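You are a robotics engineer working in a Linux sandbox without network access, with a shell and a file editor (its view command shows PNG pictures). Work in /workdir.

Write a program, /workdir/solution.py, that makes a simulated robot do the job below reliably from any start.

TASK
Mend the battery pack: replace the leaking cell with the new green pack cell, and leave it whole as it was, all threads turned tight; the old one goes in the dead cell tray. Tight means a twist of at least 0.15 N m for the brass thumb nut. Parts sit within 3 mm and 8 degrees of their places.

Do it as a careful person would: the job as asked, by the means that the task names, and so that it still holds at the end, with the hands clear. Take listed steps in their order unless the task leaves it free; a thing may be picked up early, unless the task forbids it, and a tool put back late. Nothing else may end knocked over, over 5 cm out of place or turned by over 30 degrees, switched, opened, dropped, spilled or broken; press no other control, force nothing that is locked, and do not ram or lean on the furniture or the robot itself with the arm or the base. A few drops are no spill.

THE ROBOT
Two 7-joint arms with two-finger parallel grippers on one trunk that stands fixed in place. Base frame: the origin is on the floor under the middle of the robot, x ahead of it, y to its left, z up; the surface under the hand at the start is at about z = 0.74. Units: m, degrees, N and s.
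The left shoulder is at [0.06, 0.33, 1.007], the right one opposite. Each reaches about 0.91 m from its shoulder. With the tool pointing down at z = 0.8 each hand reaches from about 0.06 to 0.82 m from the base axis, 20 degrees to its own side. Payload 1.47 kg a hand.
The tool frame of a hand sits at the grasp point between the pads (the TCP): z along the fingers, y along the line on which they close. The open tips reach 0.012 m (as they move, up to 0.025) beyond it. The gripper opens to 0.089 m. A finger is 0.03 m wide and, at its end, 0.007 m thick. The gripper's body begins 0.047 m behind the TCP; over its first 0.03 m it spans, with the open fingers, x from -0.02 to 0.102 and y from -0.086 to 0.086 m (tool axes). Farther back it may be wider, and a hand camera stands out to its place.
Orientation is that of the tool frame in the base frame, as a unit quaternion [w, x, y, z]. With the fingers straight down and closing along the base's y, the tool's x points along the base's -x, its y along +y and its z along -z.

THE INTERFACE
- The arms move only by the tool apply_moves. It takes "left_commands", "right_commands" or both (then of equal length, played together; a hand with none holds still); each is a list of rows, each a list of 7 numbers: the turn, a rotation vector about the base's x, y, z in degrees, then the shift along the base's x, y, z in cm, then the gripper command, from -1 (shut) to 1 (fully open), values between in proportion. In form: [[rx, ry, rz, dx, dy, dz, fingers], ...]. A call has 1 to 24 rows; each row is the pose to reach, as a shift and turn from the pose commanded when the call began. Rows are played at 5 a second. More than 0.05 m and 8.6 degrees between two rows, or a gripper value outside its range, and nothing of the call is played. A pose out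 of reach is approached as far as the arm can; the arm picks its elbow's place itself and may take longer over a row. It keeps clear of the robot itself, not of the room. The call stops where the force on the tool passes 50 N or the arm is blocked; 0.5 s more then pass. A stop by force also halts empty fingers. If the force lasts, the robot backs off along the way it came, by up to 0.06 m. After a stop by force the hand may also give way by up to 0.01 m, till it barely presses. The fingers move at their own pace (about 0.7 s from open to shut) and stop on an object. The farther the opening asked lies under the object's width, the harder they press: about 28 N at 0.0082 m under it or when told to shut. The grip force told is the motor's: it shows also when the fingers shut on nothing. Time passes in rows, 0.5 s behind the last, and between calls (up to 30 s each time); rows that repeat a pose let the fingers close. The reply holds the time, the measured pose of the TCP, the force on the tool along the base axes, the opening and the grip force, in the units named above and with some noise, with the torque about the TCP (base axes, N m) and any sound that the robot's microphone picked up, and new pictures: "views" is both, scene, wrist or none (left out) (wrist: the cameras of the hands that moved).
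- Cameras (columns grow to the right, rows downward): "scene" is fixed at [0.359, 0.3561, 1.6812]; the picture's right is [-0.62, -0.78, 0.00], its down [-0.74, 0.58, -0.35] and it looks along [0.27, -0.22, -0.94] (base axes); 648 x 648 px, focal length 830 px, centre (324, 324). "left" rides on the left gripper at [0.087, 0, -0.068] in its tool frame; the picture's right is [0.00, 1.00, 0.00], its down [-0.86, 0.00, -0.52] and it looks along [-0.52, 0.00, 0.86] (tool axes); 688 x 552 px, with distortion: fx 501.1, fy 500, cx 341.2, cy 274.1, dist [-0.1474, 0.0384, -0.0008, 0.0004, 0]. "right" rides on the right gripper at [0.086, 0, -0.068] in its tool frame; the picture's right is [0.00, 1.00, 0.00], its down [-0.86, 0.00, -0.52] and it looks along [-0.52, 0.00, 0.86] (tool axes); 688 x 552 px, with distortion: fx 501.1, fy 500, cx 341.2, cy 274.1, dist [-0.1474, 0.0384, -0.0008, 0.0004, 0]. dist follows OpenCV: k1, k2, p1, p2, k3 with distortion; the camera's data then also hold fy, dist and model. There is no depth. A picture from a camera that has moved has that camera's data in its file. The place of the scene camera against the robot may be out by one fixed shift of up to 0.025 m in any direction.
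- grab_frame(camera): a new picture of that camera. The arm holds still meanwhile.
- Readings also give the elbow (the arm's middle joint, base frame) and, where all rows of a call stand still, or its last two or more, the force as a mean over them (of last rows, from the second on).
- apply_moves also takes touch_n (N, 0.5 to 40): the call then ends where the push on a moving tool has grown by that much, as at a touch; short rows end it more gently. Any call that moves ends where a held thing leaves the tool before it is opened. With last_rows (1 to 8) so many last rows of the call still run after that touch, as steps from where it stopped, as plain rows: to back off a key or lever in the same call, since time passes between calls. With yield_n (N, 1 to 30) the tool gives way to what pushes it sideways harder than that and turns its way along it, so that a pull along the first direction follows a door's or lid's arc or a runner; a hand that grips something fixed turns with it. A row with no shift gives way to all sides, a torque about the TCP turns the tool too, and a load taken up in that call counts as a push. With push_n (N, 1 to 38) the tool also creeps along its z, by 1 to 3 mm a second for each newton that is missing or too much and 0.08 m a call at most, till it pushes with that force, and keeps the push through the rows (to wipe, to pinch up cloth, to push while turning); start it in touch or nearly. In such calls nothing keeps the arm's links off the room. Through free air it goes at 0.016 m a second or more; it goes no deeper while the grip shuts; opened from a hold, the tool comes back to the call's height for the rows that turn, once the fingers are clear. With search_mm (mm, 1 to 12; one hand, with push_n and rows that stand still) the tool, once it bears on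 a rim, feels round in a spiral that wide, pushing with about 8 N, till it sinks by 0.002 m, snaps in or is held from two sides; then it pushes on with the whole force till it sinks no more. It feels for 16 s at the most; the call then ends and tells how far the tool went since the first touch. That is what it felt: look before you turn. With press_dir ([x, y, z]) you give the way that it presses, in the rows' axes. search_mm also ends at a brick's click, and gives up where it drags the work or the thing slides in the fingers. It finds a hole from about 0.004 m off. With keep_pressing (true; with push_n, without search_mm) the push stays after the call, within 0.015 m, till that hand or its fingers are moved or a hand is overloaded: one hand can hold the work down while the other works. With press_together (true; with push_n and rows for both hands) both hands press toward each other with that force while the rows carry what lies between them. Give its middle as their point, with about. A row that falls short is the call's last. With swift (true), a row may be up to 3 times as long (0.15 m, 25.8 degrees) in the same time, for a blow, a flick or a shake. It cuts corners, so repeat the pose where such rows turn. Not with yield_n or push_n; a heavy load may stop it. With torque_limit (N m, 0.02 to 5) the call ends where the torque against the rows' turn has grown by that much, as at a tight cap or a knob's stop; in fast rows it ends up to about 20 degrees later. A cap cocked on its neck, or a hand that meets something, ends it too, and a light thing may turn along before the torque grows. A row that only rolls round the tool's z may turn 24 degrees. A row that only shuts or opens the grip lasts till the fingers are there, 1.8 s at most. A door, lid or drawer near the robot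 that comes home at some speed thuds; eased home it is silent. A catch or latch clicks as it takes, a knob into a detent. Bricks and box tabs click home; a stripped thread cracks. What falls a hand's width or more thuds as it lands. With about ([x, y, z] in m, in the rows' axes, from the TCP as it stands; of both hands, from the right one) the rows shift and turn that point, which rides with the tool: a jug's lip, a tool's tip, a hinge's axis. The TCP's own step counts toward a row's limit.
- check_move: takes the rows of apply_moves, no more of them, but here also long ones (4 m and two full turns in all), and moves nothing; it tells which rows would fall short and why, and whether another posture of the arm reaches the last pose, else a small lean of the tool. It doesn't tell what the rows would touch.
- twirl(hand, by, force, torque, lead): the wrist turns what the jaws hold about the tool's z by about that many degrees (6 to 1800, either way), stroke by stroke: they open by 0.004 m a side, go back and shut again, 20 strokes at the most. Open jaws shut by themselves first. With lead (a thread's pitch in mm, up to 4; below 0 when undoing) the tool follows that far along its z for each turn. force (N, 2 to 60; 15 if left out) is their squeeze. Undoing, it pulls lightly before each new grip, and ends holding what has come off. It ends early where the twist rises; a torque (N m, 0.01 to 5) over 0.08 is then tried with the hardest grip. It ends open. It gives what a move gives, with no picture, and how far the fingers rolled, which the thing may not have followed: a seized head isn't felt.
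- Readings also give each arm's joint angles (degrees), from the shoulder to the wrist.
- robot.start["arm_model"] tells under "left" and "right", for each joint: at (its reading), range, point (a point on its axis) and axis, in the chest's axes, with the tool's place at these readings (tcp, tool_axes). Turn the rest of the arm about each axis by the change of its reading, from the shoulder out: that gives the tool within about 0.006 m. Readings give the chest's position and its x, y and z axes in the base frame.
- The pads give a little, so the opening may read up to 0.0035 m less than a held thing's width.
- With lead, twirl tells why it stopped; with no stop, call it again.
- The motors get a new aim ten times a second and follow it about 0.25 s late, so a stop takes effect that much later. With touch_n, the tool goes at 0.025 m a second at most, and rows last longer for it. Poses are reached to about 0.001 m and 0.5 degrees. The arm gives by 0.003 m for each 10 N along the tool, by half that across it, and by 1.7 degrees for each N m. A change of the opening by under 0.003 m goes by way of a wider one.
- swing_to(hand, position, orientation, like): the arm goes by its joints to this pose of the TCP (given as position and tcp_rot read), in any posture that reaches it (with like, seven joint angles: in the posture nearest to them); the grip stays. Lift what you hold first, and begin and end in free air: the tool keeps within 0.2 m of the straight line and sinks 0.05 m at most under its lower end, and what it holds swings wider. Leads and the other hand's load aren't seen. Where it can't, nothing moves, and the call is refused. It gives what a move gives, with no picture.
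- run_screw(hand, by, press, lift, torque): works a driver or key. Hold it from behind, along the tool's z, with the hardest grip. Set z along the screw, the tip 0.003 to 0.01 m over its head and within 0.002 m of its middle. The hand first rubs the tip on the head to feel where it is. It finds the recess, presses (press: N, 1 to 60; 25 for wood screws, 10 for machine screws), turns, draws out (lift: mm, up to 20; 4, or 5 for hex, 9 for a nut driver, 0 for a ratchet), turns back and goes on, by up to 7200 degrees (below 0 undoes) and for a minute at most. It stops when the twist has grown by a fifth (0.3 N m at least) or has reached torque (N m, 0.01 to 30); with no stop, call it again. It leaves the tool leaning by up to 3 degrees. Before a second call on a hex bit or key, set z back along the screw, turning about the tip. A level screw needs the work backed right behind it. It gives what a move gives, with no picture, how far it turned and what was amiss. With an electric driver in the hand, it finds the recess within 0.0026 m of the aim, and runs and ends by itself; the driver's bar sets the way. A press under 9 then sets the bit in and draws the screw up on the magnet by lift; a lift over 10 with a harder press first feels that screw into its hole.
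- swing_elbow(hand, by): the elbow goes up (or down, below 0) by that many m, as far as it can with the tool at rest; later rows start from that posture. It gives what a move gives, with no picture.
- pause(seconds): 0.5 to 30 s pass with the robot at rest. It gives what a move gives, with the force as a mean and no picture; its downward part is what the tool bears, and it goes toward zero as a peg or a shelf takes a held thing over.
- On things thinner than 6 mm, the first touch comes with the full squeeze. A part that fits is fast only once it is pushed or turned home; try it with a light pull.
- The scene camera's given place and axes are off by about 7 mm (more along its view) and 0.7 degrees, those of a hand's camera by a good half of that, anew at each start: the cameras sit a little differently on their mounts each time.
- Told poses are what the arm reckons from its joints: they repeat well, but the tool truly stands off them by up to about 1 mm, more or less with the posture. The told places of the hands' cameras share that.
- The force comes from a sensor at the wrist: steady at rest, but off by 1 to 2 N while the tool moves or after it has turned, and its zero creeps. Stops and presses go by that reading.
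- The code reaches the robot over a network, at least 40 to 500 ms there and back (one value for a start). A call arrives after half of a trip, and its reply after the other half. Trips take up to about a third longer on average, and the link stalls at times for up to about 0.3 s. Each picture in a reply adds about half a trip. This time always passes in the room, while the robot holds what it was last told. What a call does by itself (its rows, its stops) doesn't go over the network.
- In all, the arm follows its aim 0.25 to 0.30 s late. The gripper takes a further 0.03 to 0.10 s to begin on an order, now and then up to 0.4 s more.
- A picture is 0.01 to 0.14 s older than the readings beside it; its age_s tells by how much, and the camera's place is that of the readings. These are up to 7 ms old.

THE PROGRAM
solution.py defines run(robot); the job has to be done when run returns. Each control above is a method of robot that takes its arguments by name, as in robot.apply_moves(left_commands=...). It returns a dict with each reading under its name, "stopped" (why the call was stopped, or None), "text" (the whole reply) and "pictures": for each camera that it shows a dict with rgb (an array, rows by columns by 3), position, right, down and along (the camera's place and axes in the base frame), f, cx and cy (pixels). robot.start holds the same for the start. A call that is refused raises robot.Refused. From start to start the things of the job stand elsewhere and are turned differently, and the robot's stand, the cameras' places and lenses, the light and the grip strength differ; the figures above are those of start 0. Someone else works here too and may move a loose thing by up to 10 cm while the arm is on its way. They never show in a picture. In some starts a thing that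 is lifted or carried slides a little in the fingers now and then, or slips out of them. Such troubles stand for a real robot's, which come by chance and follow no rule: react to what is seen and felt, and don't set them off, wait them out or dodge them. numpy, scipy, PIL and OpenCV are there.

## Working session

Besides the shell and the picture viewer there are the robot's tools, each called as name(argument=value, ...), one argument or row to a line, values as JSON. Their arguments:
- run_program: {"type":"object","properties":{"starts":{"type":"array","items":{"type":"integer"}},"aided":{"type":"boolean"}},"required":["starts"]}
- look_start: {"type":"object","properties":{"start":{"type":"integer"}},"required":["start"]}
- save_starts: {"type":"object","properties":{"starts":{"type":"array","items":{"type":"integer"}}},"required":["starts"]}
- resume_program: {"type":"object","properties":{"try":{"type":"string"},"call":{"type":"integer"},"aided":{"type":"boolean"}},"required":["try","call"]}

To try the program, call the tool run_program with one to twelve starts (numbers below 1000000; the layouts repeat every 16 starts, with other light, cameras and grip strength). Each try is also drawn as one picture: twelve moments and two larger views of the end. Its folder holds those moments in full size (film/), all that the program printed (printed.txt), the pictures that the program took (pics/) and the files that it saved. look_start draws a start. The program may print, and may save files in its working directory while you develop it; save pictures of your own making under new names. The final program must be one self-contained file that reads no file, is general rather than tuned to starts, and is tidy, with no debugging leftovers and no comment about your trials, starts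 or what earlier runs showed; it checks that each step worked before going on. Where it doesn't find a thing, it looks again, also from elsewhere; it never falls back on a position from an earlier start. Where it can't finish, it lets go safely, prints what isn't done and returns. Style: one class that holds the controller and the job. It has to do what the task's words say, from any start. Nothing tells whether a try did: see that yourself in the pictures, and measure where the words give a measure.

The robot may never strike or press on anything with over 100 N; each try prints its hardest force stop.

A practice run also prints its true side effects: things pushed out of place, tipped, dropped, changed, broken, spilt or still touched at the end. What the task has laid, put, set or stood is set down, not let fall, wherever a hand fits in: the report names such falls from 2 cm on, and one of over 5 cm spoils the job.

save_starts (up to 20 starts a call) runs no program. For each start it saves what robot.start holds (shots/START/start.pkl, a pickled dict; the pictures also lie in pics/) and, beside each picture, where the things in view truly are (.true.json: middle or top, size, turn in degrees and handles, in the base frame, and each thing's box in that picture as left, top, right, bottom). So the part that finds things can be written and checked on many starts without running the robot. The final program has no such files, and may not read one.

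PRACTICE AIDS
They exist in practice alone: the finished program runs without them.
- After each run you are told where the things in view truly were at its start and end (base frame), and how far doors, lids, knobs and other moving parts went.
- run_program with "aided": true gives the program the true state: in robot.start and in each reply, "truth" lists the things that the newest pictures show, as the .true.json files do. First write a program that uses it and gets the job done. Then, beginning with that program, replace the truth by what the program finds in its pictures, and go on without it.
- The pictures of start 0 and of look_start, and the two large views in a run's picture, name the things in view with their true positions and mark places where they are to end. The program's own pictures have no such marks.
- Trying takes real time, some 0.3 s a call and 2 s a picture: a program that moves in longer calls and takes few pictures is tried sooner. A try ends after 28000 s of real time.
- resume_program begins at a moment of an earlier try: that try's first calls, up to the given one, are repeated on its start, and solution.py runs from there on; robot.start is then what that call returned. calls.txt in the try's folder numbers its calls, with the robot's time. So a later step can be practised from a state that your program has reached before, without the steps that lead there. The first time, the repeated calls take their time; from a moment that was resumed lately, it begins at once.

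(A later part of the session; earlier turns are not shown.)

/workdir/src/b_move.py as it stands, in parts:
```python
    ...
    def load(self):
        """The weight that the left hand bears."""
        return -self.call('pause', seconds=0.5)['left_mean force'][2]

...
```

```bash
cd /workdir; cat src/b_move.py; cat src/c_see.py
```

```text
    # Moving

    def call(self, control, **arguments):
        reply = getattr(self.robot, control)(**arguments)
        self.reading.update(reply)
        self.sounds += f" {reply.get('heard') or ''}"
        return reply

    def hand(self, side='left'):
        w, x, y, z = self.reading[f'{side}_tcp_rot']
        pose = frame(*self.reading[f'{side}_position'])
        pose[:3, :3] = Rotation.from_quat([x, y, z, w]).as_matrix() @ TOOL_TO_HAND
        return pose

    def yaw(self, pose):
        return figures(pose, LEAST_YAW['left'])[3]

    def rows(self, steps, side='left'):
        """Command rows from steps of a turn and a shift."""
        fingers = self.opening[side] / FULL_OPENING * 2 - 1
        return [[*map(float, turn), *(100 * float(v) for v in shift), fingers]
                for turn, shift in steps]

    def steps_to(self, poses, side='left'):
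        start, turn, steps = self.hand(side), np.zeros(3), []
        for pose in poses:
            short = Rotation.from_matrix(pose[:3, :3] @ start[:3, :3].T).as_rotvec(degrees=True)
            long = short * (1 - 360 / max(norm(short), 1e-6))
            turn = short if norm(short - turn) <= norm(long - turn) else long
            steps.append((turn, pose[:3, 3] - start[:3, 3]))
        return steps

    def between(self, start, goal, step=0.025, side='left', turn=8):
        """Poses from start to goal that turn the wrist the way its joint allows."""
        first, last = figures(start, LEAST_YAW[side]), figures(goal, LEAST_YAW[side])
        count = max(norm((last - first)[:3]) / step, norm((last - first)[3:]) * 1.04 / turn, 1)
        return [frame(*row) for row in np.linspace(first, last, int(np.ceil(count)) + 1)[1:]]

    def play(self, steps, side='left', **options):
        """Plays the steps; tells whether a touch or a torque that was asked for ended them."""
        reply = self.call('apply_moves', **{f'{side}_commands': self.rows(steps, side)}, **options)
        if self.held and self.reading['left_grip_width'] < self.held.width - 0.005:
            lost = self.held
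            self.leave(lost, None)
            raise RuntimeError(f'the {lost.name} slipped out of the fingers')
        stopped = reply['stopped'] or ''
        if stopped and 'asked' not in stopped:
            raise RuntimeError(stopped)
        return bool(stopped)

    def move(self, goal, side='left', step=0.025, **options):
        for _ in range(4):
            path = self.between(self.hand(side), goal, step, side)
            if self.play(self.steps_to((path + [goal])[:24], side), side, **options):
                return True
            if len(path) < 24:
                break
        if apart(self.hand(side), goal) > 0.01:
            raise RuntimeError(f'the {side} hand fell short of its goal')
        return False

    def settle(self, goal):
        for _ in range(3):
            miss = figures(inv(goal) @ self.hand())
            if norm(miss[:3]) < 0.0004 and norm(miss[3:]) < 0.4:
                break
            self.move(goal)

    def creep(self, goal, side='left'):
        """Goes slowly to goal; tells whether something stayed in the way."""
        return all(self.move(goal, side, step=0.005, touch_n=2.5) for _ in range(2))

    def approach(self, goal):
        if self.creep(goal):
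            raise RuntimeError('something is in the way of the hand')
        self.settle(goal)

    def feel(self, rise, force, side='left'):
        """Goes straight up or down until the force has grown so much; tells whether it did."""
        count = int(np.clip(np.ceil(abs(rise) / 0.0012), 1, 24))
        steps = [((0, 0, 0), (0, 0, rise * k / count)) for k in range(1, count + 1)]
        return self.play(steps, side, touch_n=force)

    def roll(self, angle, rise=0.0, pace=22.5, **options):
        """Turns the upright left hand on the spot, anticlockwise from above."""
        count = int(np.ceil(max(abs(angle) / pace, 1)))
        steps = [((0, 0, angle * k / count), (0, 0, rise * k / count)) for k in range(1, count + 1)]
        return self.play(steps, **options)

    def fingers(self, opening):
        if opening != self.opening['left']:
            self.opening['left'] = opening
            self.play([((0, 0, 0), (0, 0, 0))] * 2)

    def load(self):
        """The weight that the left hand bears."""
        return -self.call('pause', seconds=0.5)['left_mean force'][2]

    def twist(self):
        """The torque about the vertical on the left hand."""
        return np.mean([self.call('pause', seconds=0.5)['left_torque'][2] for _ in range(4)])

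    # Where things are

    def pose(self, thing):
        if thing.on == 'pack':
            return self.base.place @ thing.place
        return self.hand() @ thing.place if thing.on == 'hand' else thing.place

    def leave(self, thing, on):
        """Notes that a thing now rests, where it is, on the table, the pack or who knows what."""
        pose = self.pose(thing)
        thing.on, thing.place = on, inv(self.base.place) @ pose if on == 'pack' else pose
        if thing is self.held:
            self.held = None

    def group(self, thing):
        """The thing and all that moves with it."""
        return [thing] + [part for part in self.things if thing is self.base and part.on == 'pack']

    def solids(self, things):
        return [(placed(self.pose(thing), solid), colour)
                for thing in things if thing.on for solid, colour in thing.shape]

    def others(self, things):
        return [other for other in self.things if not any(other is thing for thing in things)]

    # Seeing

    def snap(self):
        picture = self.call('grab_frame', camera='left')['pictures']['left']
        camera = frame(*picture['position'])
        axes = np.transpose([picture['right'], picture['down'], picture['along']])
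        camera[:3, :3] = Rotation.from_matrix(axes).as_matrix()
        fingers = [placed(self.hand(side), solid) for side in ('left', 'right') for solid in
                   hand_solids(self.reading[f'{side}_grip_width'])[:8 if side == 'left' else None]]
        return SimpleNamespace(
            rgb=picture['rgb'].astype(np.float32), camera=camera, fingers=fingers, mixes={},
            focus=np.array([picture['f'], picture.get('fy', picture['f'])]),
            centre=np.array([picture['cx'], picture['cy']]),
            dist=np.array(picture.get('dist', np.zeros(5))))

    def project(self, view, points, mount=None):
        camera = view.camera @ (self.mount if mount is None else mount)
        local = (points - camera[:3, 3]) @ camera[:3, :3]
        x, y = np.moveaxis(local[..., :2] / np.maximum(local[..., 2:], 0.005), -1, 0)
        square = np.minimum(x * x + y * y, 1.5)
        k1, k2, p1, p2, k3 = view.dist
        scale = 1 + square * (k1 + square * (k2 + square * k3))
        x_near, y_near = np.clip(x, -1.2, 1.2), np.clip(y, -1.2, 1.2)
        cross = 2 * x_near * y_near
        bent = [x * scale + p1 * cross + p2 * (square + 2 * x_near ** 2),
                y * scale + p2 * cross + p1 * (square + 2 * y_near ** 2)]
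        return np.stack(bent, -1) * view.focus + view.centre

    def on_level(self, view, pixels, height):
        """The places at that height over the table which the pixels show."""
        camera = view.camera @ self.mount
        flat = (np.reshape(pixels, (-1, 1, 2)) - view.centre) / view.focus
        flat = cv2.undistortPoints(flat, np.eye(3), view.dist)[:, 0]
        rays = np.c_[flat, np.ones(len(flat))] @ camera[:3, :3].T
        drop = self.table + height - camera[2, 3]
        return camera[:2, 3] + rays[:, :2] * drop / np.minimum(rays[:, 2:], -0.05)

    def outline(self, view, solid):
        """Points about four pixels apart on a solid's silhouette, and its direction there."""
        camera = view.camera @ self.mount
        local = (solid - camera[:3, 3]) @ camera[:3, :3]
        flat = local[:, :2] / np.maximum(local[:, 2:], 0.005) * view.focus
        hull = cv2.convexHull(flat.astype(np.float32), returnPoints=False).ravel()
        ahead = np.roll(hull, -1)
        counts = np.clip(norm(flat[ahead] - flat[hull], axis=1) // 4, 1, 60).astype(int)
        sides = np.repeat(solid[ahead] - solid[hull], counts, 0)
        shares = np.concatenate([(np.arange(count) + 0.5) / count for count in counts])
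        return np.repeat(solid[hull], counts, 0) + sides * shares[:, None], sides

    def paint(self, mask, pixels, rim=0):
        polygon = [np.round(np.clip(pixels, -9999, 9999)).astype(np.int32)]
        cv2.fillPoly(mask, polygon, 1)
        if rim:
            cv2.polylines(mask, polygon, True, 1, 2 * rim)

    def covered(self, view, solids, rim=0):
        """The mask of the pixels that the solids take up."""
        mask = np.zeros(view.rgb.shape[:2], np.uint8)
        for solid in solids:
            self.paint(mask, self.project(view, self.outline(view, solid)[0]), rim)
        return mask > 0

    def tinted(self, view, colour):
        """The mask of the pixels that have this colour."""
        if 'hsv' not in view.mixes:
            even = cv2.GaussianBlur(view.rgb * self.white.astype(np.float32), (0, 0), 1)
            view.mixes['hsv'] = cv2.split(cv2.cvtColor(even, cv2.COLOR_RGB2HSV))
        hue, saturation, value = view.mixes['hsv']
        if colour == 'dark':
            return value < 85
        _, (low, high), least = COLOURS[colour]
        return ((hue - low) % 360 < high - low) & (saturation > least) & (value > 25)

    def edges(self, view, shape, front, reach):
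        """Looks across the unhidden outline of a shape for the edges of its colours.

        Gives for each point of the outline: the point, the outward direction in the picture,
        the pixel of the edge, whether there is one and whether the point can be seen.
        """
        hidden = self.covered(view, view.fingers, 7).astype(np.uint8)
        size = np.array(hidden.shape[::-1])
        layers = sorted(shape + [(solid, None) for solid in front], key=lambda s: -s[0][:, 2].max())
        marks = []
        for solid, colour in layers:
            points, sides = self.outline(view, solid)
            pixels = self.project(view, points)
            if colour:
                along = self.project(view, points + 1e-3 * sides) - pixels
                out = along[:, ::-1] * (1, -1) / (norm(along, axis=1, keepdims=True) + 1e-12)
                column, row = np.clip(pixels, 0, size - 1).astype(int).T
                inside = np.all((pixels > 3) & (pixels < size - 4), 1)
                offset, found = self.steepest(view, colour, pixels, out, reach)
                marks.append((points, out, pixels + out * offset[:, None], found,
                              inside & (hidden[row, column] == 0)))
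            self.paint(hidden, pixels, 2)
        return [np.concatenate(column) for column in zip(*marks)]

    def steepest(self, view, colour, pixels, out, reach):
        """How far out from each pixel the colour falls off most, and whether it clearly does."""
        if colour not in view.mixes:
            mix = view.rgb @ (COLOURS[colour][0] * self.white).astype(np.float32)
            view.mixes[colour] = cv2.GaussianBlur(mix, (0, 0), 0.8)
        offsets = np.arange(-reach - 2, reach + 3)
        grid = (pixels[:, None] + out[:, None] * offsets[:, None]).astype(np.float32)
        line = cv2.remap(view.mixes[colour], grid, None, cv2.INTER_LINEAR,
                         borderMode=cv2.BORDER_REPLICATE)
        fall = (line[:, :-2] - line[:, 2:]) / 2
        best = np.argmax(fall[:, 1:-1], 1) + 1
        before, peak, after = (fall[np.arange(len(fall)), best + k] for k in (-1, 0, 1))
        fine = np.clip((before - after) / np.minimum(2 * (before - 2 * peak + after), -1e-6), -1, 1)
        return best - 1 - reach + fine, (peak > 4) & (peak >= before) & (peak >= after)

    def fit(self, things, views, slack, start=None, mount_slack=(0,) * 6, reaches=(16, 8, 4, 3)):
        """Shifts a rigid group of things until its outlines lie on the edges in the views.

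        Gives the first thing's pose, the share of the visible outline that lies on an edge and
        the share of the outline that is visible. With mount_slack it also corrects the camera.
        """
        first = things[0]
        start = self.pose(first) if start is None else start
        shape = [(placed(np.eye(4) if thing is first else thing.place, solid), colour)
                 for thing in things for solid, colour in thing.shape]
        front = [solid for solid, _ in self.solids(self.others(things))]
        mount, scale = self.mount, np.r_[slack, mount_slack]
        state, nudges = np.zeros(12), 1e-3 * np.eye(12)[scale > 0]

        def poses(state):
            return start @ frame(*(state * scale)[:6]), mount @ frame(*(state * scale)[6:])

        def misses(state):
            pose, camera = poses(state)
            return np.concatenate([
                ((self.project(view, placed(pose, points), camera) - edge) * out).sum(1)
                for view, (points, out, edge) in zip(views, marks)])

        for reach in reaches:
            pose, self.mount = poses(state)
            marks, visible = [], []
            for view in views:
                points, out, edge, found, seen = self.edges(
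                    view, [(placed(pose, solid), colour) for solid, colour in shape], front, reach)
                used = found & seen
                marks.append((placed(inv(pose), points[used]), out[used], edge[used]))
                visible += list(seen)
            for soft in (reach, reach / 3, max(reach / 8, 0.6)):
                miss = misses(state)
                slope = np.array([misses(state + nudge) - miss for nudge in nudges]) * 1e3
                weighted = slope / (1 + (miss / soft) ** 2)
                state[scale > 0] -= np.linalg.solve(weighted @ slope.T + 4 * np.eye(len(slope)),
                                                    weighted @ miss + 4 * state[scale > 0])
        pose, self.mount = poses(state)
        support = np.sum(abs(misses(state)) < 1.5) / max(np.sum(visible), 25)
        return SimpleNamespace(pose=pose, support=support, seen=np.mean(visible))

    def guesses(self, thing, view):
        """Poses in which the thing could lie, from patches of its colour and size."""
        same = [solid for solid, colour in self.solids(self.others(self.group(thing)))
                if colour == thing.colour]
        mask = self.tinted(view, thing.colour) & ~self.covered(view, same + view.fingers, 4)
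        mask = cv2.morphologyEx(mask.astype(np.uint8), cv2.MORPH_CLOSE, np.ones((5, 5)))
        low, high = thing.shape[0][0].min(0), thing.shape[0][0].max(0)
        wanted, middle = np.sort((high - low)[:2]), (low + high) / 2
        for contour in cv2.findContours(mask, cv2.RETR_EXTERNAL, cv2.CHAIN_APPROX_NONE)[0]:
            places = self.on_level(view, contour, middle[2]).astype(np.float32)
            centre, size, angle = cv2.minAreaRect(places)
            if np.all((np.sort(size) > 0.65 * wanted) & (np.sort(size) < 1.3 * wanted + high[2])):
                angle += 90 * (size[0] < size[1])
                for turn in (0, 180) if wanted[1] > 1.3 * wanted[0] else (0, 90, 180, 270):
                    yield frame(*centre, self.table, angle + turn) @ frame(-middle[0])

    def find(self, thing, views):
        """Looks for a loose thing anywhere in the views; tells whether it is there."""
        slack = STANDING if thing in (self.base, self.cover, self.tray) else LYING
        fits = [self.fit(self.group(thing), [view], slack, guess)
                for view in views for guess in self.guesses(thing, view)
                if self.height_at(self.room, guess[:3, 3]) < 0.2]
        fits = [fit for fit in fits if fit.support > 0.55 and fit.seen > 0.5]
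        if fits:
            thing.on, thing.place = 'table', max(fits, key=lambda fit: fit.support * fit.seen).pose
        return bool(fits)
```

```bash
cd /workdir; cat src/d_map.py; cat dev/base.py; cat dev/mont.py; ls runs runs/013_start1 shots/0 shots/0/pics
```

```text
    # The map

    def cell_of(self, points):
        index = np.floor((points[..., :2] - MAP_CORNER) / MAP_CELL).astype(int)
        return tuple(np.moveaxis(np.clip(index, 0, np.array(MAP_SHAPE) - 1), -1, 0))

    def height_at(self, heights, point):
        return heights[self.cell_of(point)]

    def balance(self, views):
        """Sets the gains that make the table a medium grey."""
        pixels = np.vstack([cv2.blur(view.rgb, (7, 7))[::7, ::7].reshape(-1, 3) for view in views])
        pixels = pixels[(pixels.min(1) > 0.7 * pixels.max(1)) & (pixels.mean(1) > 60)]
        tint = np.median(pixels / pixels[:, 1:2], 0)
        self.white = 150 / np.median(pixels[:, 1]) / tint

    def bare(self, view):
        """The mask of the pixels that show the bare table."""
        even = view.rgb * self.white.astype(np.float32)
        red, green, blue = cv2.split(np.log(cv2.GaussianBlur(even, (0, 0), 2.5) + 6))
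        sharp = cv2.GaussianBlur(even[..., 1], (0, 0), 1.2)
        rough = cv2.morphologyEx(sharp, cv2.MORPH_GRADIENT, np.ones((3, 3))) > 0.14 * sharp
        grey = (abs(red - blue) < 0.04) & (abs(red + blue - 2 * green) < 0.06)
        mask = (grey & (sharp > 70) & (sharp < 240) & ~rough).astype(np.uint8)
        mask = cv2.morphologyEx(mask, cv2.MORPH_OPEN, np.ones((9, 9)))
        _, labels, stats, _ = cv2.connectedComponentsWithStats(mask)
        large = (stats[:, cv2.CC_STAT_AREA] > 4000)[labels] & (mask > 0)
        return cv2.erode(large.astype(np.uint8), np.ones((3, 3))) > 0

    def carve(self, views):
        """Maps the bare table, and how high all else can be, from the sight lines to the table."""
        rows, columns = np.mgrid[1:MAP_SHAPE[0]:3, 1:MAP_SHAPE[1]:3]
        places = MAP_CORNER + (np.dstack([rows, columns]) + 0.5) * MAP_CELL
        room = np.ones(rows.shape, np.float32)
        for view in views:
            bare = self.bare(view).astype(np.uint8)
            for height in np.arange(0, min(0.25, view.camera[2, 3] - self.table - 0.05), 0.01):
                points = np.dstack([places, np.full(rows.shape, self.table + height)])
                pixels = self.project(view, points).astype(np.float32)
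                free = cv2.remap(bare, pixels, None, cv2.INTER_NEAREST) > 0
                room[free] = np.minimum(room[free], height)
        ground = room == 0
        for column in np.flatnonzero(ground.sum(0) > 5):
            room[:np.argmax(ground[:, column]), column] = 0
        # What is taller than the instruments and faces the robot is a leaflet, which leans back.
        slope = room.copy()
        for row in range(1, len(room)):
            slope[row] = np.minimum(slope[row], slope[row - 1] + 3 * MAP_CELL * 2.75)
        room = np.minimum(room, np.maximum(slope, 0.13))
        self.ground, self.room = (np.kron(coarse, np.ones((3, 3), coarse.dtype))
                                  for coarse in (ground, room))
        known = cv2.dilate(self.relief(self.things), np.ones((13, 13))) > 0
        self.room[known] = 0

    def relief(self, things):
        """The heights of the things' tops, as a map."""
        heights = np.zeros(MAP_SHAPE, np.float32)
        for thing in things:
            layer = np.zeros(MAP_SHAPE, np.float32)
            for solid, _ in self.solids([thing]):
                hull = cv2.convexHull(np.transpose(self.cell_of(solid)[::-1]).astype(np.int32))
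                cv2.fillConvexPoly(layer, hull, float(solid[:, 2].max() - self.table))
            heights = np.maximum(heights, layer)
        return heights

import numpy as np, cv2, pickle, os, json
from scipy.spatial.transform import Rotation as Rot

def quat_to_rot(q):
    return Rot.from_quat([q[1], q[2], q[3], q[0]])
def rot_to_quat(r):
    x,y,z,w = r.as_quat(); return [float(w),float(x),float(y),float(z)]
DOWN = Rot.from_quat([0, 1, 0, 0])
def down(yaw, pitch=0):
    return Rot.from_euler('z', yaw, degrees=True) * Rot.from_euler('y', pitch, degrees=True) * DOWN

class Dev:
    def __init__(s, robot):
        s.r = robot; s.last = robot.start
        s.grip = {h: (s.last[h+'_grip_width'] if s.last[h+'_grip_force']<5 else 0) for h in ('left','right')}
        s.n = 0
        s.truth = robot.start.get('truth')
    def pos(s, h='left'): return np.array(s.last[h+'_position'])
    def rot(s, h='left'): return quat_to_rot(s.last[h+'_tcp_rot'])
    def note(s, rep, tag=''):
        s.n += 1
        snd = [l for l in rep['text'].split('\n') if 'heard' in l]
        if snd: print('SOUND', snd, [k for k in rep if 'hear' in k])
        if s.n > 200: raise RuntimeError('too many calls')
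        if rep.get('stopped') and 'as much as was asked' not in rep['stopped']: print('STOP', rep['stopped'])
        if 'left_position' in rep or 'right_position' in rep:
            s.last = {**s.last, **rep}
        if rep.get('truth'): s.truth = rep['truth']
        return rep
    def show(s, tag, h='left'):
        l = s.last
        print(tag, 't', l['time_s'], 'p', l[h+'_position'], 'F', l[h+'_force'], 'T', l[h+'_torque'], 'w', l[h+'_grip_width'], 'gf', l[h+'_grip_force'], 'stop', (l['stopped'] or '')[:60])
    def go(s, p=None, R=None, w=None, h='left', step=0.04, rstep=8, hold=0, views='none', **kw):
        p0, R0 = s.pos(h), s.rot(h)
        p = p0 if p is None else np.array(p, float)
        R = R0 if R is None else R
        if w is not None: s.grip[h] = w
        g = float(np.clip(s.grip[h]/0.0888*2-1, -1, 1))
        rv = (R*R0.inv()).as_rotvec(degrees=True); d = p-p0
        n = max(1, int(np.ceil(max(np.linalg.norm(d)/step, np.linalg.norm(rv)/rstep))))
        if n+hold > 24:
            f = 20/n
            rep = s.go(p0+d*f, Rot.from_rotvec(rv*f, degrees=True)*R0, None, h, step, rstep, **kw)
            if rep['stopped']: return rep
            return s.go(p, R, None, h, step, rstep, hold, views, **kw)
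        rows = [[*(rv*k/n), *(d*100*k/n), g] for k in range(1, n+1)]
        rows += [rows[-1]]*hold
        rows = [[float(v) for v in r] for r in rows]
        return s.note(s.r.apply_moves(**{h+'_commands': rows}, views=views, **kw))
    def snap(s, name, cam='left'):
        rep = s.note(s.r.grab_frame(camera=cam))
        pic = rep['pictures'][cam]
        pickle.dump({'pic': pic, 'truth': rep.get('truth'), 'pos': s.pos(), 'quat': s.last['left_tcp_rot']}, open(name+'.pkl', 'wb'))
        cv2.imwrite(name+'.png', pic['rgb'][:, :, ::-1])
        return pic
    def thing(s, name):
        T = s.truth['things'] if isinstance(s.truth, dict) else s.truth
        return [t for t in T if t['name'] == name]
    def brief(s, rep, h='left'):
        skip = ('right_', 'chest', 'left_elbow', 'left_joint', 'left joints')
        print(' | '.join(l for l in rep['text'].split('\n') if not l.startswith(skip)))
    def tr(s, *names):
        for t in s.truth:
            if any(n in t['name'] for n in names):
                print('   ', t['name'], t.get('centre', t.get('top')), t.get('size'), t.get('yaw'), t.get('tilt'), t.get('foot_top_z'))
    def fine(s, p, R=None, tol=0.0003, h='left'):
        for i in range(3):
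            s.go(p, R, hold=1, h=h)
            if np.linalg.norm(s.pos(h)-p) < tol: break
    def g(s, w): return float(np.clip(w/0.0888*2-1, -1, 1))
    def roll(s, deg, dz=0, w=None, pre=0, post=None, npost=0, per=23.5, **kw):
        if w is not None: s.grip['left'] = w
        g = s.g(s.grip['left'])
        n = int(np.ceil(abs(deg)/per))
        rows = [[0,0,0,0,0,0,g]]*pre+[[0,0,deg*k/n,0,0,dz*100*k/n,g] for k in range(1,n+1)]
        if post is not None:
            s.grip['left'] = post
            rows += [rows[-1][:6]+[s.g(post)]]*npost
        return s.note(s.r.apply_moves(left_commands=[[float(v) for v in r] for r in rows], **kw))
    def yaw(s):
        x = s.rot().apply([-1,0,0]); return np.degrees(np.arctan2(x[1],x[0]))
    def mf(s, tag=''):
        s.note(s.r.pause(seconds=0.5)); print('  mean', tag, s.last['left_mean force'], s.pos())
    def looks(s, name, c, yaws, z=0.86):
        for k,y in enumerate(yaws):
            s.go([c[0],c[1],z], down(y), hold=1)
            s.snap(f'{name}{k}')
    def check(s, poses, h='left', w=0):
        p0, R0 = s.pos(h), s.rot(h)
        rows = [[*map(float,(R*R0.inv()).as_rotvec(degrees=True)), *map(float,(np.array(p)-p0)*100), s.g(w)] for p,R in poses]
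        return s.r.check_move(**{h+'_commands': rows})

def lean(az, th, side=1):
    a, t = np.radians(az), np.radians(th)
    z = -np.array([np.cos(a)*np.sin(t), np.sin(a)*np.sin(t), np.cos(t)])
    x = side*np.array([-np.sin(a), np.cos(a), 0])
    return Rot.from_matrix(np.c_[x, np.cross(z, x), z])

def press(d, tip, az=-120, th=40, f=20):
    R = lean(az, th, -1); zt = R.apply([0,0,1]); p = tip-zt*0.025
    d.go(p-zt*0.05+[0,0,0.06], R, h='right', w=0)
    d.go(p+[0,0,0.012], R, h='right', hold=1)
    d.go(p+[0,0,-0.008], R, h='right', step=0.001, touch_n=3); d.show('rtouch','right')
    rep = d.note(d.r.apply_moves(right_commands=[[0,0,0,0,0,0,-1]]*6, push_n=f, press_dir=[0,0,-1], keep_pressing=True)); d.show('rpress','right')
    return R
def pull(d, tag, dz=0.014, lim=25):
    p = d.pos()
    for k in range(int(dz/0.001)):
        g = d.g(d.grip['left'])
        rep = d.note(d.r.apply_moves(left_commands=[[0,0,0,0,0,0.1,g]]))
        print(tag, k, rep['left_position'], rep['left_force'], rep['left_torque'], rep['right_position'], rep['right_force'], [l for l in rep['text'].split('\n') if 'sound' in l or 'hear' in l])
        if abs(rep['left_force'][2])>lim: return False
    return abs(rep['left_force'][2])<2.5
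def pull(d, tag, dz=0.008, lim=25, sign=1):
    for k in range(int(dz/0.001)):
        g = d.g(d.grip['left'])
        rep = d.note(d.r.apply_moves(left_commands=[[0,0,0,0,0,0.1*sign,g]]))
        snd = [l for l in rep['text'].split('\n') if 'hear' in l]
        print(tag, k, rep['left_position'], rep['left_force'], snd)
        if abs(rep['left_force'][2])>lim: return False
        if snd and sign>0: return True
    return abs(rep['left_force'][2])<2.5
def unpress(d):
    d.go(d.pos('right')+[0,0,0.03], h='right', step=0.01)
    d.go(d.pos('right')+[-0.03,-0.1,0.08], h='right')
    d.go([0.40,-0.2,0.95], h='right')
def setdown(d, q, R, z0, w):
    d.go(list(q)+[0.86], R); d.go(list(q)+[z0])
    d.go(list(q)+[z0-0.02], step=0.0015, touch_n=2); d.show('set')
    d.go(w=w, hold=1)
    d.go(list(q)+[0.85])
def shove(d, tag, f, n=10, **kw):
    g = d.g(d.grip['left']); t=d.last['time_s']
    rep = d.note(d.r.apply_moves(left_commands=[[0,0,0,0,0,0,g]]*n, push_n=f, **kw))
    print(tag, round(rep['time_s']-t,1), rep['left_position'], rep['left_force'], rep['left_torque'], rep['left_grip_width'], rep.get('heard'))
    return rep
def slow(d, p, tn=2, tag=None):
    d.go(p, step=0.004, touch_n=tn)
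    if tag: d.show(tag)
def where(d, name, near=None):
    T=[t for t in d.truth if t['name']==name and 'centre' in t]
    if near is not None: T.sort(key=lambda t: np.linalg.norm(np.array(t['centre'][:len(near)])-near))
    return np.array(T[0]['centre']), T[0]['yaw']
def seat(d, tag, zend, f):
    p=d.pos(); t=d.last['time_s']
    d.go([p[0],p[1],zend], step=0.001, touch_n=f); print(tag, round(d.last['time_s']-t,1), d.last['left_position'], d.last['left_force'], d.last['left_torque'], d.last['left_grip_width'], (d.last['stopped'] or '')[:170])
import sys, glob
from PIL import Image, ImageDraw
# usage: mont.py cols scale files...
cols=int(sys.argv[1]); sc=float(sys.argv[2]); fs=sys.argv[3:]
ims=[Image.open(f).convert('RGB') for f in fs]
w=int(max(i.width for i in ims)*sc); h=int(max(i.height for i in ims)*sc)
W=Image.new('RGB',(w*cols,h*((len(ims)+cols-1)//cols)))
for k,(f,im) in enumerate(zip(fs,ims)):
    im=im.resize((int(im.width*sc),int(im.height*sc)),Image.LANCZOS)
    ImageDraw.Draw(im).text((3,3),'/'.join(f.split('/')[-3:])[-40:],fill=(255,255,0))
    W.paste(im,((k%cols)*w,(k//cols)*h))
W.save('/workdir/tmp/v.png')
runs:
002_start0
003_start0
004_start0
005_start0
006_start0
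007_start0
008_start0
009_start0
010_start0
011_start0
012_start0
013_start1
013_start2
013_start3
013_start4
014_start0
015_start0
016_start0
017_start0
018_start0
019_start0
020_start0

runs/013_start1:
cal0.pkl
cal0.png
cal1.pkl
cal1.png
cal2.pkl
cal2.png
calls.txt
film
film.png
pics
printed.txt
sc.pkl
sc.png
solution.py
sv0.pkl
sv0.png
sv1.pkl
sv1.png
sv2.pkl
sv2.png
sv3.pkl
sv3.png

shots/0:
pics
start.pkl

shots/0/pics:
000_left.json
000_left.png
000_left.true.json
000_right.json
000_right.png
000_right.true.json
000_scene.json
000_scene.png
000_scene.true.json
```

```bash
cd /workdir; python dev/mont.py 4 0.62 $(for i in 0 1 2 3 4 5 6 7 8 9 10 11 12 13 14 15; do echo shots/$i/pics/000_scene.png; done); cp tmp/v.png tmp/all.png; cat solution.py | tail -30; cat shots/0/pics/000_scene.true.json | head -c 3500
```

```text
    d.go(list(q)+[z0-0.02], step=0.0015, touch_n=2); d.show('set')
    d.go(w=w, hold=1)
    d.go(list(q)+[0.85])
def shove(d, tag, f, n=10, **kw):
    g = d.g(d.grip['left']); t=d.last['time_s']
    rep = d.note(d.r.apply_moves(left_commands=[[0,0,0,0,0,0,g]]*n, push_n=f, **kw))
    print(tag, round(rep['time_s']-t,1), rep['left_position'], rep['left_force'], rep['left_torque'], rep['left_grip_width'], rep.get('heard'))
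    return rep
def slow(d, p, tn=2, tag=None):
    d.go(p, step=0.004, touch_n=tn)
    if tag: d.show(tag)
def where(d, name, near=None):
    T=[t for t in d.truth if t['name']==name and 'centre' in t]
    if near is not None: T.sort(key=lambda t: np.linalg.norm(np.array(t['centre'][:len(near)])-near))
    return np.array(T[0]['centre']), T[0]['yaw']
def seat(d, tag, zend, f):
    p=d.pos(); t=d.last['time_s']
    d.go([p[0],p[1],zend], step=0.001, touch_n=f); print(tag, round(d.last['time_s']-t,1), d.last['left_position'], d.last['left_force'], d.last['left_torque'], d.last['left_grip_width'], (d.last['stopped'] or '')[:170])

def run(robot):
    d = Dev(robot); d.grip['left']=0
    def st(tag):
        d.snap('t'); print(tag, d.last['time_s'], round(d.yaw(),1), d.last['left_force'], d.last['left_torque'], d.last['left_grip_width'], d.last['left_grip_force'], d.last.get('heard'), where(d,'battery pack base'), where(d,'brass thumb nut',d.pos()[:2]))
    st('0')
    for tq in (0.2,0.3,0.45):
        rep=d.note(robot.twirl(hand='left',by=120,force=60,torque=tq,lead=0.8))
        print(' | '.join(l for l in rep['text'].split('\n') if not l.startswith(('right','chest','left_p','left_tcp','left_j','left_e','left j')))); st(str(tq))
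    d.go(w=0.034,hold=1); d.fine(d.pos(),down(-30)); d.go(w=0,hold=1); st('grip')
    for per in (2,5,12):
        rep=d.roll(-40,0,w=0,per=per); st(f'roll {per}')
{"time_s": 0.0, "things": [{"name": "battery pack base", "centre": [0.539, 0.198, 0.776], "size": [0.154, 0.128, 0.072], "yaw": -110.0, "tilt": 0, "foot_top_z": [0.74, 0.812], "box": [265, 397, 426, 500]}, {"name": "battery pack cover", "centre": [0.539, 0.198, 0.789], "size": [0.154, 0.128, 0.066], "yaw": -110.0, "tilt": 0, "foot_top_z": [0.756, 0.822], "box": [262, 342, 430, 498]}, {"name": "green pack cell", "centre": [0.57, 0.024, 0.749], "size": [0.065, 0.018, 0.018], "yaw": -68.0, "tilt": 0, "foot_top_z": [0.74, 0.758], "box": [420, 295, 457, 346]}, {"name": "brass thumb nut", "centre": [0.56, 0.258, 0.809], "size": [0.024, 0.024, 0.015], "yaw": -110.0, "tilt": 0, "foot_top_z": [0.802, 0.817], "box": [278, 418, 301, 442]}, {"name": "brass thumb nut", "centre": [0.517, 0.138, 0.809], "size": [0.024, 0.024, 0.015], "yaw": -110.0, "tilt": 0, "foot_top_z": [0.802, 0.817], "box": [389, 383, 411, 406]}, {"name": "dead cell tray", "top": [0.656, 0.395, 0.744], "size": [0.112, 0.078], "yaw": 90.0}, {"name": "battery box switch", "centre": [0.686, -0.119, 0.827], "handles": [[0.686, -0.128, 0.833]], "moves": "turns", "axis": [1.0, 0.0, 0.0], "pivot": [0.686, -0.12, 0.825], "now": -12.0, "shut_open": [-12.0, 12.0], "box": [461, 148, 486, 170]}, {"name": "yellow rig plug", "centre": [0.569, -0.094, 0.745], "size": [0.011, 0.011, 0.054], "yaw": 90.0, "tilt": 90, "foot_top_z": [0.74, 0.751], "box": [495, 253, 526, 285]}, {"name": "yellow banana lead", "centre": [0.458, -0.12, 0.742], "corners": [[0.391, -0.1, 0.742], [0.39, -0.135, 0.742], [0.544, -0.146, 0.745], [0.544, -0.094, 0.745]], "top_z": 0.745, "box": [524,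 265, 637, 375]}, {"name": "yellow rig plug", "centre": [0.569, -0.146, 0.745], "size": [0.011, 0.011, 0.054], "yaw": 90.0, "tilt": 90, "foot_top_z": [0.74, 0.751]}, {"name": "battery box", "centre": [0.716, -0.12, 0.782], "size": [0.115, 0.11, 0.085], "yaw": -90.0, "tilt": 0, "foot_top_z": [0.74, 0.825], "box": [389, 93, 520, 230]}, {"name": "black rig plug", "centre": [0.577, -0.204, 0.745], "size": [0.011, 0.011, 0.054], "yaw": 90.0, "tilt": 90, "foot_top_z": [0.74, 0.751]}, {"name": "black banana lead", "centre": [0.466, -0.23, 0.742], "corners": [[0.404, -0.21, 0.742], [0.403, -0.252, 0.742], [0.552, -0.256, 0.745], [0.552, -0.204, 0.745]], "top_z": 0.745, "box": [591, 212, 648, 267]}, {"name": "black rig plug", "centre": [0.577, -0.256, 0.745], "size": [0.011, 0.011, 0.054], "yaw": 90.0, "tilt": 90, "foot_top_z": [0.74, 0.751]}, {"name": "ammeter", "centre": [0.716, -0.252, 0.802], "size": [0.1, 0.11, 0.125], "yaw": -90.0, "tilt": 0, "foot_top_z": [0.74, 0.865], "box": [473, 22, 577, 149]}, {"name": "spare cell holder", "centre": [0.666, 0.27, 0.749], "size": [0.09, 0.05, 0.019], "yaw": -90.0, "tilt": 0, "foot_top_z": [0.74, 0.759], "box": [188, 345, 273, 421]}]}
```

View /workdir/tmp/all.png

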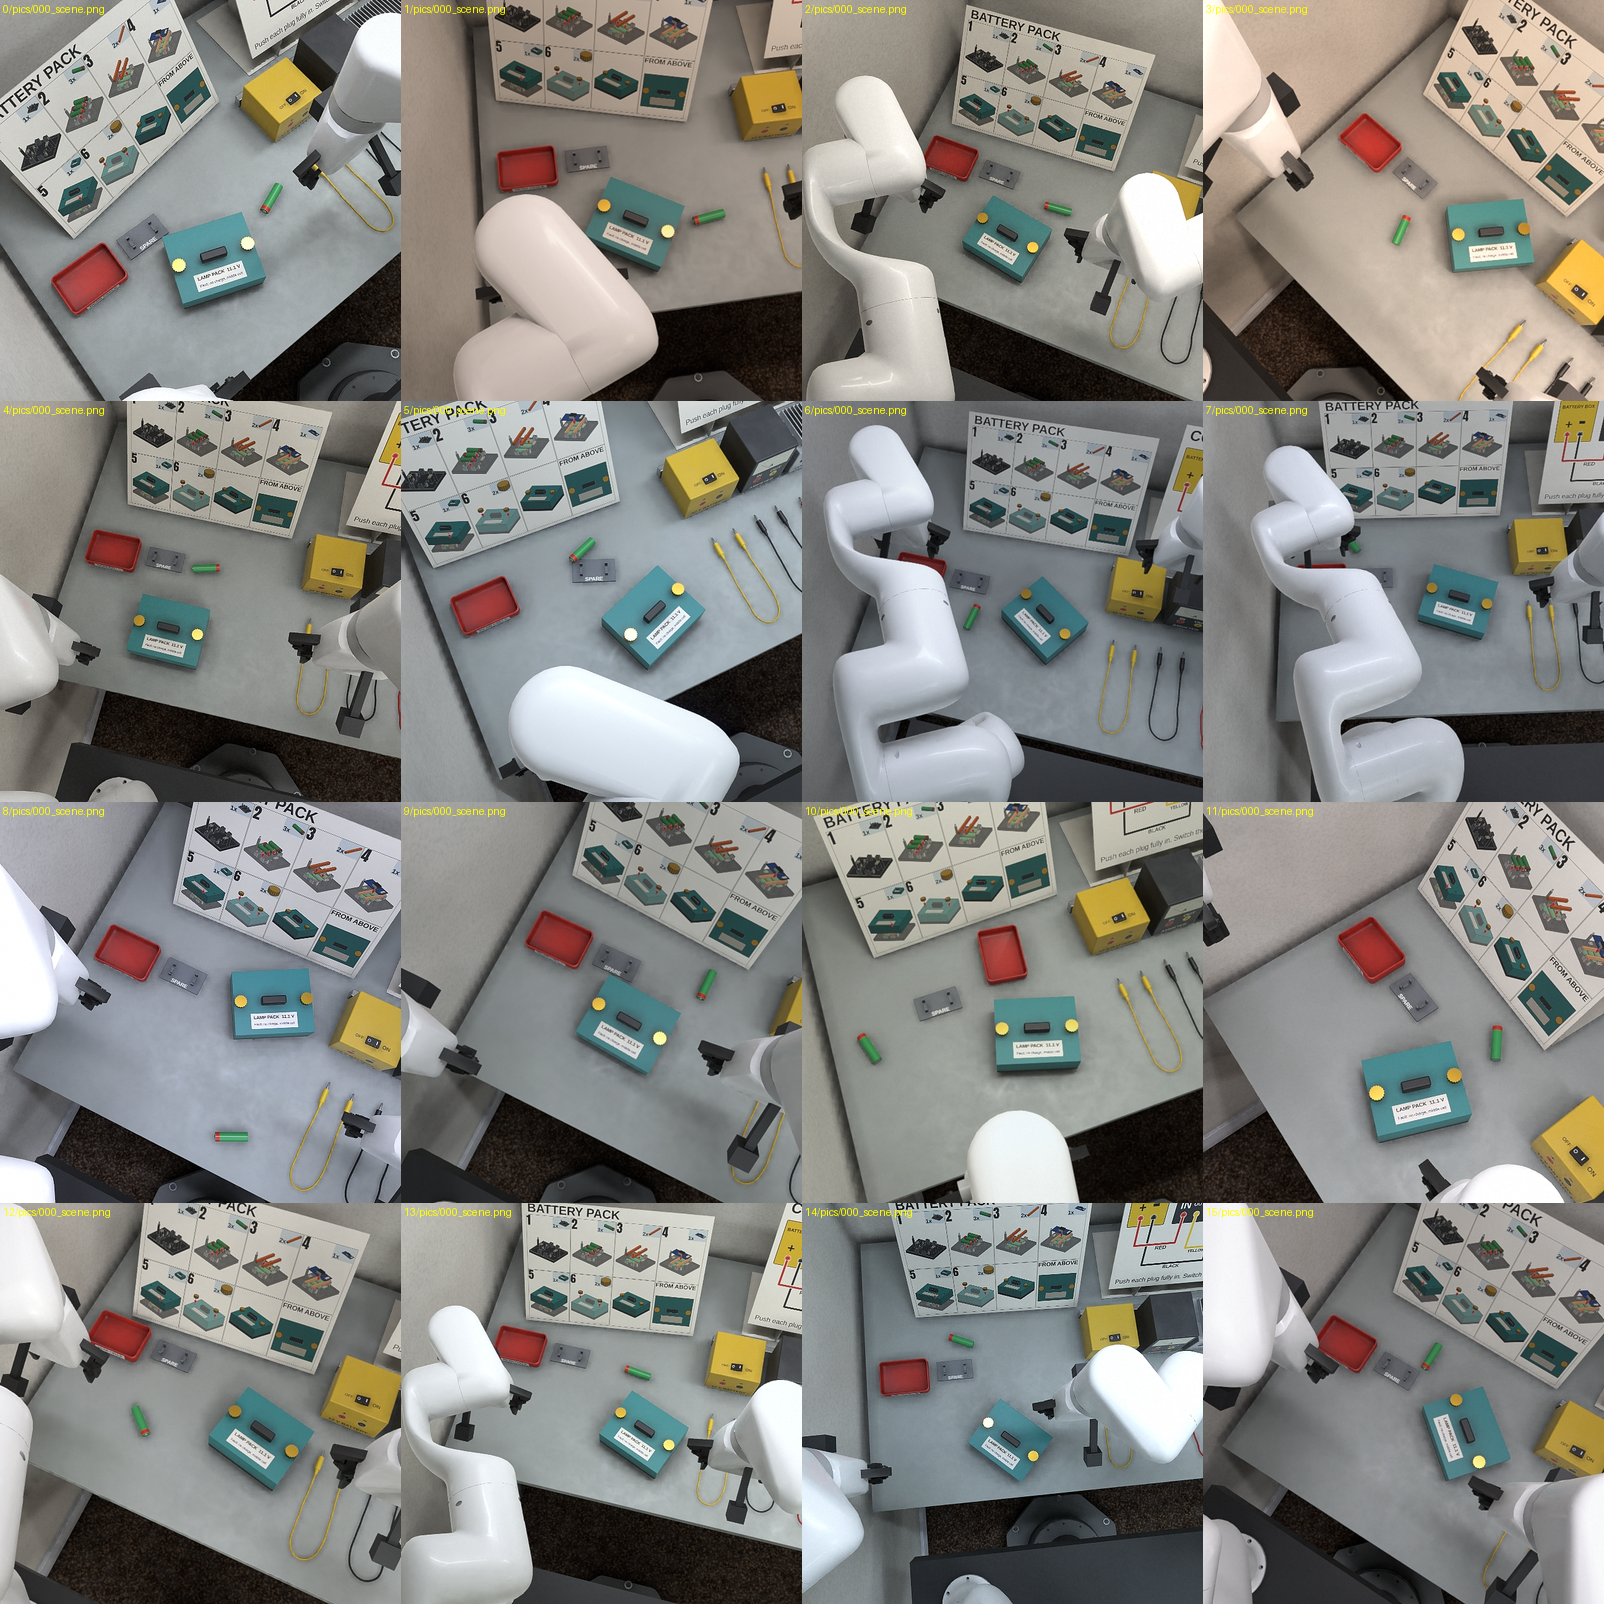

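View /workdir/start0/pics/000_scene.png

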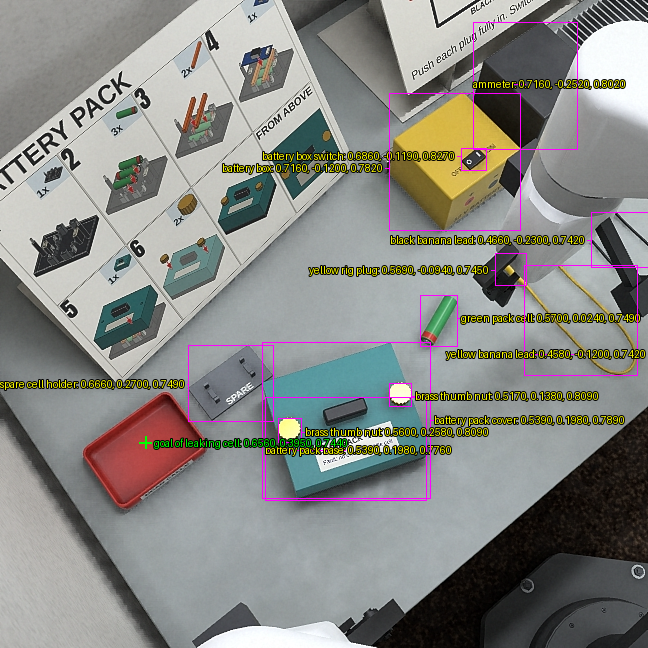

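```bash
cd /workdir; python - <<'E'
import pickle, numpy as np
from scipy.spatial.transform import Rotation as R
for i in range(16):
    s=pickle.load(open(f'shots/{i}/start.pkl','rb'))
    o=[]
    for h in ('left','right'):
        w,x,y,z=s[h+'_tcp_rot']; M=R.from_quat([x,y,z,w]).as_matrix()@np.diag([-1,1,-1.])
        o.append((s[h+'_position'], R.from_matrix(M).as_euler('ZYX',degrees=True).round(0).tolist()))
    print(i,o, s['chest position'], s['left_joint angles'])
print(s.keys())
print(s['arm_model']['left'])
E
cat runs/013_start1/solution.py | tail -40; cat runs/013_start1/calls.txt | cut -c1-200
```

```text
0 [([0.3523, 0.4015, 1.1068], [-0.0, 0.0, 0.0]), ([0.5057, 0.004, 0.9987], [0.0, 0.0, 0.0])] [-0.0003, -0.0, 1.0071] [-42.8, -36.5, 19.3, 124.0, 11.3, 90.8, 153.0]
1 [([0.4032, 0.3373, 1.0571], [-0.0, 0.0, 0.0]), ([0.4625, -0.0139, 1.1025], [0.0, 0.0, 0.0])] [-0.0001, 0.0, 1.007] [-48.1, -34.3, 35.2, 126.6, 19.1, 82.9, 159.6]
2 [([0.3596, 0.395, 1.1071], [0.0, 0.0, 0.0]), ([0.3899, 0.0322, 1.055], [0.0, 0.0, 0.0])] [-0.0, 0.0001, 1.007] [-59.9, -40.5, 30.5, 122.6, 19.2, 93.6, 145.4]
3 [([0.4652, 0.3396, 1.1065], [0.0, 0.0, 0.0]), ([0.4481, -0.1165, 1.0146], [0.0, 0.0, 0.0])] [-0.0001, -0.0002, 1.0071] [-63.9, -23.8, 49.3, 107.7, 17.8, 88.5, 162.3]
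4 [([0.3238, 0.4558, 0.9975], [-0.0, 0.0, 0.0]), ([0.3908, 0.0261, 1.0667], [0.0, 0.0, 0.0])] [-0.0, -0.0002, 1.007] [-39.8, -37.7, 11.5, 144.2, 7.3, 73.1, 147.1]
5 [([0.3705, 0.3742, 1.1074], [-0.0, -0.0, 0.0]), ([0.3908, -0.0259, 1.0795], [0.0, 0.0, 0.0])] [-0.0, 0.0, 1.0069] [-55.7, -39.1, 31.1, 121.6, 19.0, 93.0, 150.3]
6 [([0.4116, 0.4913, 1.0848], [0.0, 0.0, 0.0]), ([0.5081, 0.0011, 1.0166], [-0.0, 0.0, 0.0])] [0.0, -0.0001, 1.0071] [-43.4, -18.5, 15.6, 115.6, 4.9, 82.3, 150.7]
7 [([0.5148, 0.4126, 1.0335], [0.0, -0.0, 0.0]), ([0.3902, -0.0385, 1.067], [0.0, 0.0, 0.0])] [0.0001, -0.0, 1.007] [-93.5, -16.4, 74.9, 109.1, 16.2, 75.8, 156.8]
8 [([0.4541, 0.4575, 1.0932], [-0.0, -0.0, 0.0]), ([0.461, -0.0377, 0.9984], [0.0, 0.0, 0.0])] [0.0, -0.0, 1.0071] [-86.6, -25.1, 54.5, 108.5, 20.2, 86.9, 143.9]
9 [([0.3703, 0.3842, 1.1072], [0.0, -0.0, -0.0]), ([0.5069, 0.0126, 1.0407], [0.0, 0.0, 0.0])] [-0.0001, 0.0001, 1.0071] [-60.3, -39.9, 32.5, 121.4, 20.4, 93.5, 147.4]
10 [([0.3876, 0.351, 1.0505], [0.0, 0.0, 0.0]), ([0.3876, -0.0555, 1.0757], [0.0, 0.0, 0.0])] [-0.0001, 0.0001, 1.0068] [53.6, -42.8, -40.4, 129.2, -26.2, 86.5, -156.5]
11 [([0.4113, 0.44, 1.0987], [0.0, 0.0, 0.0]), ([0.4604, -0.0529, 1.0081], [0.0, -0.0, -0.0])] [-0.0002, -0.0001, 1.007] [-40.1, -22.3, 17.9, 116.1, 6.7, 85.3, 156.0]
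12 [([0.4658, 0.3949, 1.0009], [0.0, -0.0, -0.0]), ([0.4534, -0.0942, 1.038], [0.0, 0.0, 0.0])] [-0.0, -0.0003, 1.007] [-80.2, -29.1, 60.1, 123.3, 26.1, 73.8, 148.8]
13 [([0.4183, 0.3406, 1.018], [0.0, 0.0, 0.0]), ([0.3779, -0.1033, 1.0843], [0.0, 0.0, 0.0])] [-0.0002, -0.0, 1.007] [-64.0, -38.9, 48.3, 129.5, 28.5, 80.1, 151.8]
14 [([0.3704, 0.4735, 1.0917], [0.0, 0.0, 0.0]), ([0.4555, 0.0831, 1.0026], [0.0, -0.0, 0.0])] [-0.0, -0.0001, 1.0069] [-47.3, -27.7, 16.9, 121.4, 7.8, 85.3, 147.1]
15 [([0.4142, 0.3392, 1.1069], [0.0, 0.0, 0.0]), ([0.3907, -0.0283, 1.072], [0.0, 0.0, 0.0])] [0.0001, -0.0, 1.0071] [-65.1, -37.4, 43.2, 115.4, 24.6, 93.4, 153.2]
dict_keys(['stopped', 'text', 'time_s', 'left_position', 'left_tcp_rot', 'left_force', 'left_torque', 'left_grip_width', 'left_grip_force', 'left_joint angles', 'left_elbow', 'right_position', 'right_tcp_rot', 'right_force', 'right_torque', 'right_grip_width', 'right_grip_force', 'right_joint angles', 'right_elbow', 'chest position', 'chest axes', 'pictures', 'arm_model'])
{'at': [-65.14, -37.37, 43.22, 115.36, 24.61, 93.39, 153.2], 'range': [[-175.0, 175.0], [-116.0, 118.0], [-175.0, 175.0], [-3.0, 181.0], [-175.0, 175.0], [-95.0, 178.0], [-175.0, 175.0]], 'point': [[0.06, 0.33, 0.0], [0.06, 0.33, 0.0], [-0.0148, 0.1686, 0.2329], [0.0306, 0.1811, 0.2561], [0.3466, 0.3047, 0.3467], [0.3466, 0.3047, 0.3467], [0.4144, 0.339, 0.2497]], 'axis': [[0.0, 0.0, -1.0], [-0.9073, 0.4204, 0.0], [0.2552, 0.5507, -0.7947], [-0.4323, 0.8002, 0.4157], [-0.8908, -0.4505, -0.0593], [-0.4513, 0.8924, 0.0], [-0.0002, -0.0001, 1.0]], 'slides': [False, False, False, False, False, False, False], 'tcp': [0.4144, 0.339, 0.0999], 'tool_axes': [[-1.0, -0.0005, -0.0002], [-0.0005, 1.0, 0.0001], [0.0002, 0.0001, -1.0]]}
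        if abs(rep['left_force'][2])>lim: return False
    return abs(rep['left_force'][2])<2.5
def pull(d, tag, dz=0.008, lim=25, sign=1):
    for k in range(int(dz/0.001)):
        g = d.g(d.grip['left'])
        rep = d.note(d.r.apply_moves(left_commands=[[0,0,0,0,0,0.1*sign,g]]))
        snd = [l for l in rep['text'].split('\n') if 'hear' in l]
        print(tag, k, rep['left_position'], rep['left_force'], snd)
        if abs(rep['left_force'][2])>lim: return False
        if snd and sign>0: return True
    return abs(rep['left_force'][2])<2.5
def unpress(d):
    d.go(d.pos('right')+[0,0,0.03], h='right', step=0.01)
    d.go(d.pos('right')+[-0.03,-0.1,0.08], h='right')
    d.go([0.40,-0.2,0.95], h='right')
def setdown(d, q, R, z0, w):
    d.go(list(q)+[0.86], R); d.go(list(q)+[z0])
    d.go(list(q)+[z0-0.02], step=0.0015, touch_n=2); d.show('set')
    d.go(w=w, hold=1)
    d.go(list(q)+[0.85])

def run(robot):
    d = Dev(robot)
    truth0 = robot.start['truth']
    d.go([0.33,-0.36,1.08], h='right')
    y0 = min(d.pos()[1], 0.38)
    for i,(x,y) in enumerate([(0.44,y0),(0.62,0.30),(0.62,0.06),(0.44,0.06)]):
        d.go([x,y,1.08], down(0,18), hold=1); d.snap(f'sv{i}')
        print(d.pos(), d.last['left_joint angles'], d.last['left_elbow'])
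    d.snap('sc','scene')
    b = d.thing('battery pack cover')[0]; c=b['centre']
    for i,y in enumerate([0,-90,-180]):
        p = np.array([c[0],c[1],0.92])+down(y).apply([0.01,0,0])
        d.go(p, down(y), hold=1); d.snap(f'cal{i}')
        print(d.pos(), d.last['left_joint angles'], d.last['left_elbow'])
    p = d.pos()
    try:
        rep = robot.apply_moves(left_commands=[[0,0,20*k,0,0,1.0*k,1] for k in range(1,6)])
        print('fast ok', rep['time_s']-d.last['time_s'])
    except robot.Refused as e: print('refused', e)
1 2.8 s apply_moves
2 4.2 s apply_moves
3 4.3 s grab_frame
4 6.5 s apply_moves
5 6.6 s grab_frame
6 8.0 s apply_moves
7 8.1 s grab_frame
8 10.7 s apply_moves
9 10.8 s grab_frame
10 11.0 s grab_frame
11 13.1 s apply_moves
12 13.2 s grab_frame
13 16.6 s apply_moves
14 16.7 s grab_frame
15 20.0 s apply_moves
16 20.1 s grab_frame
```

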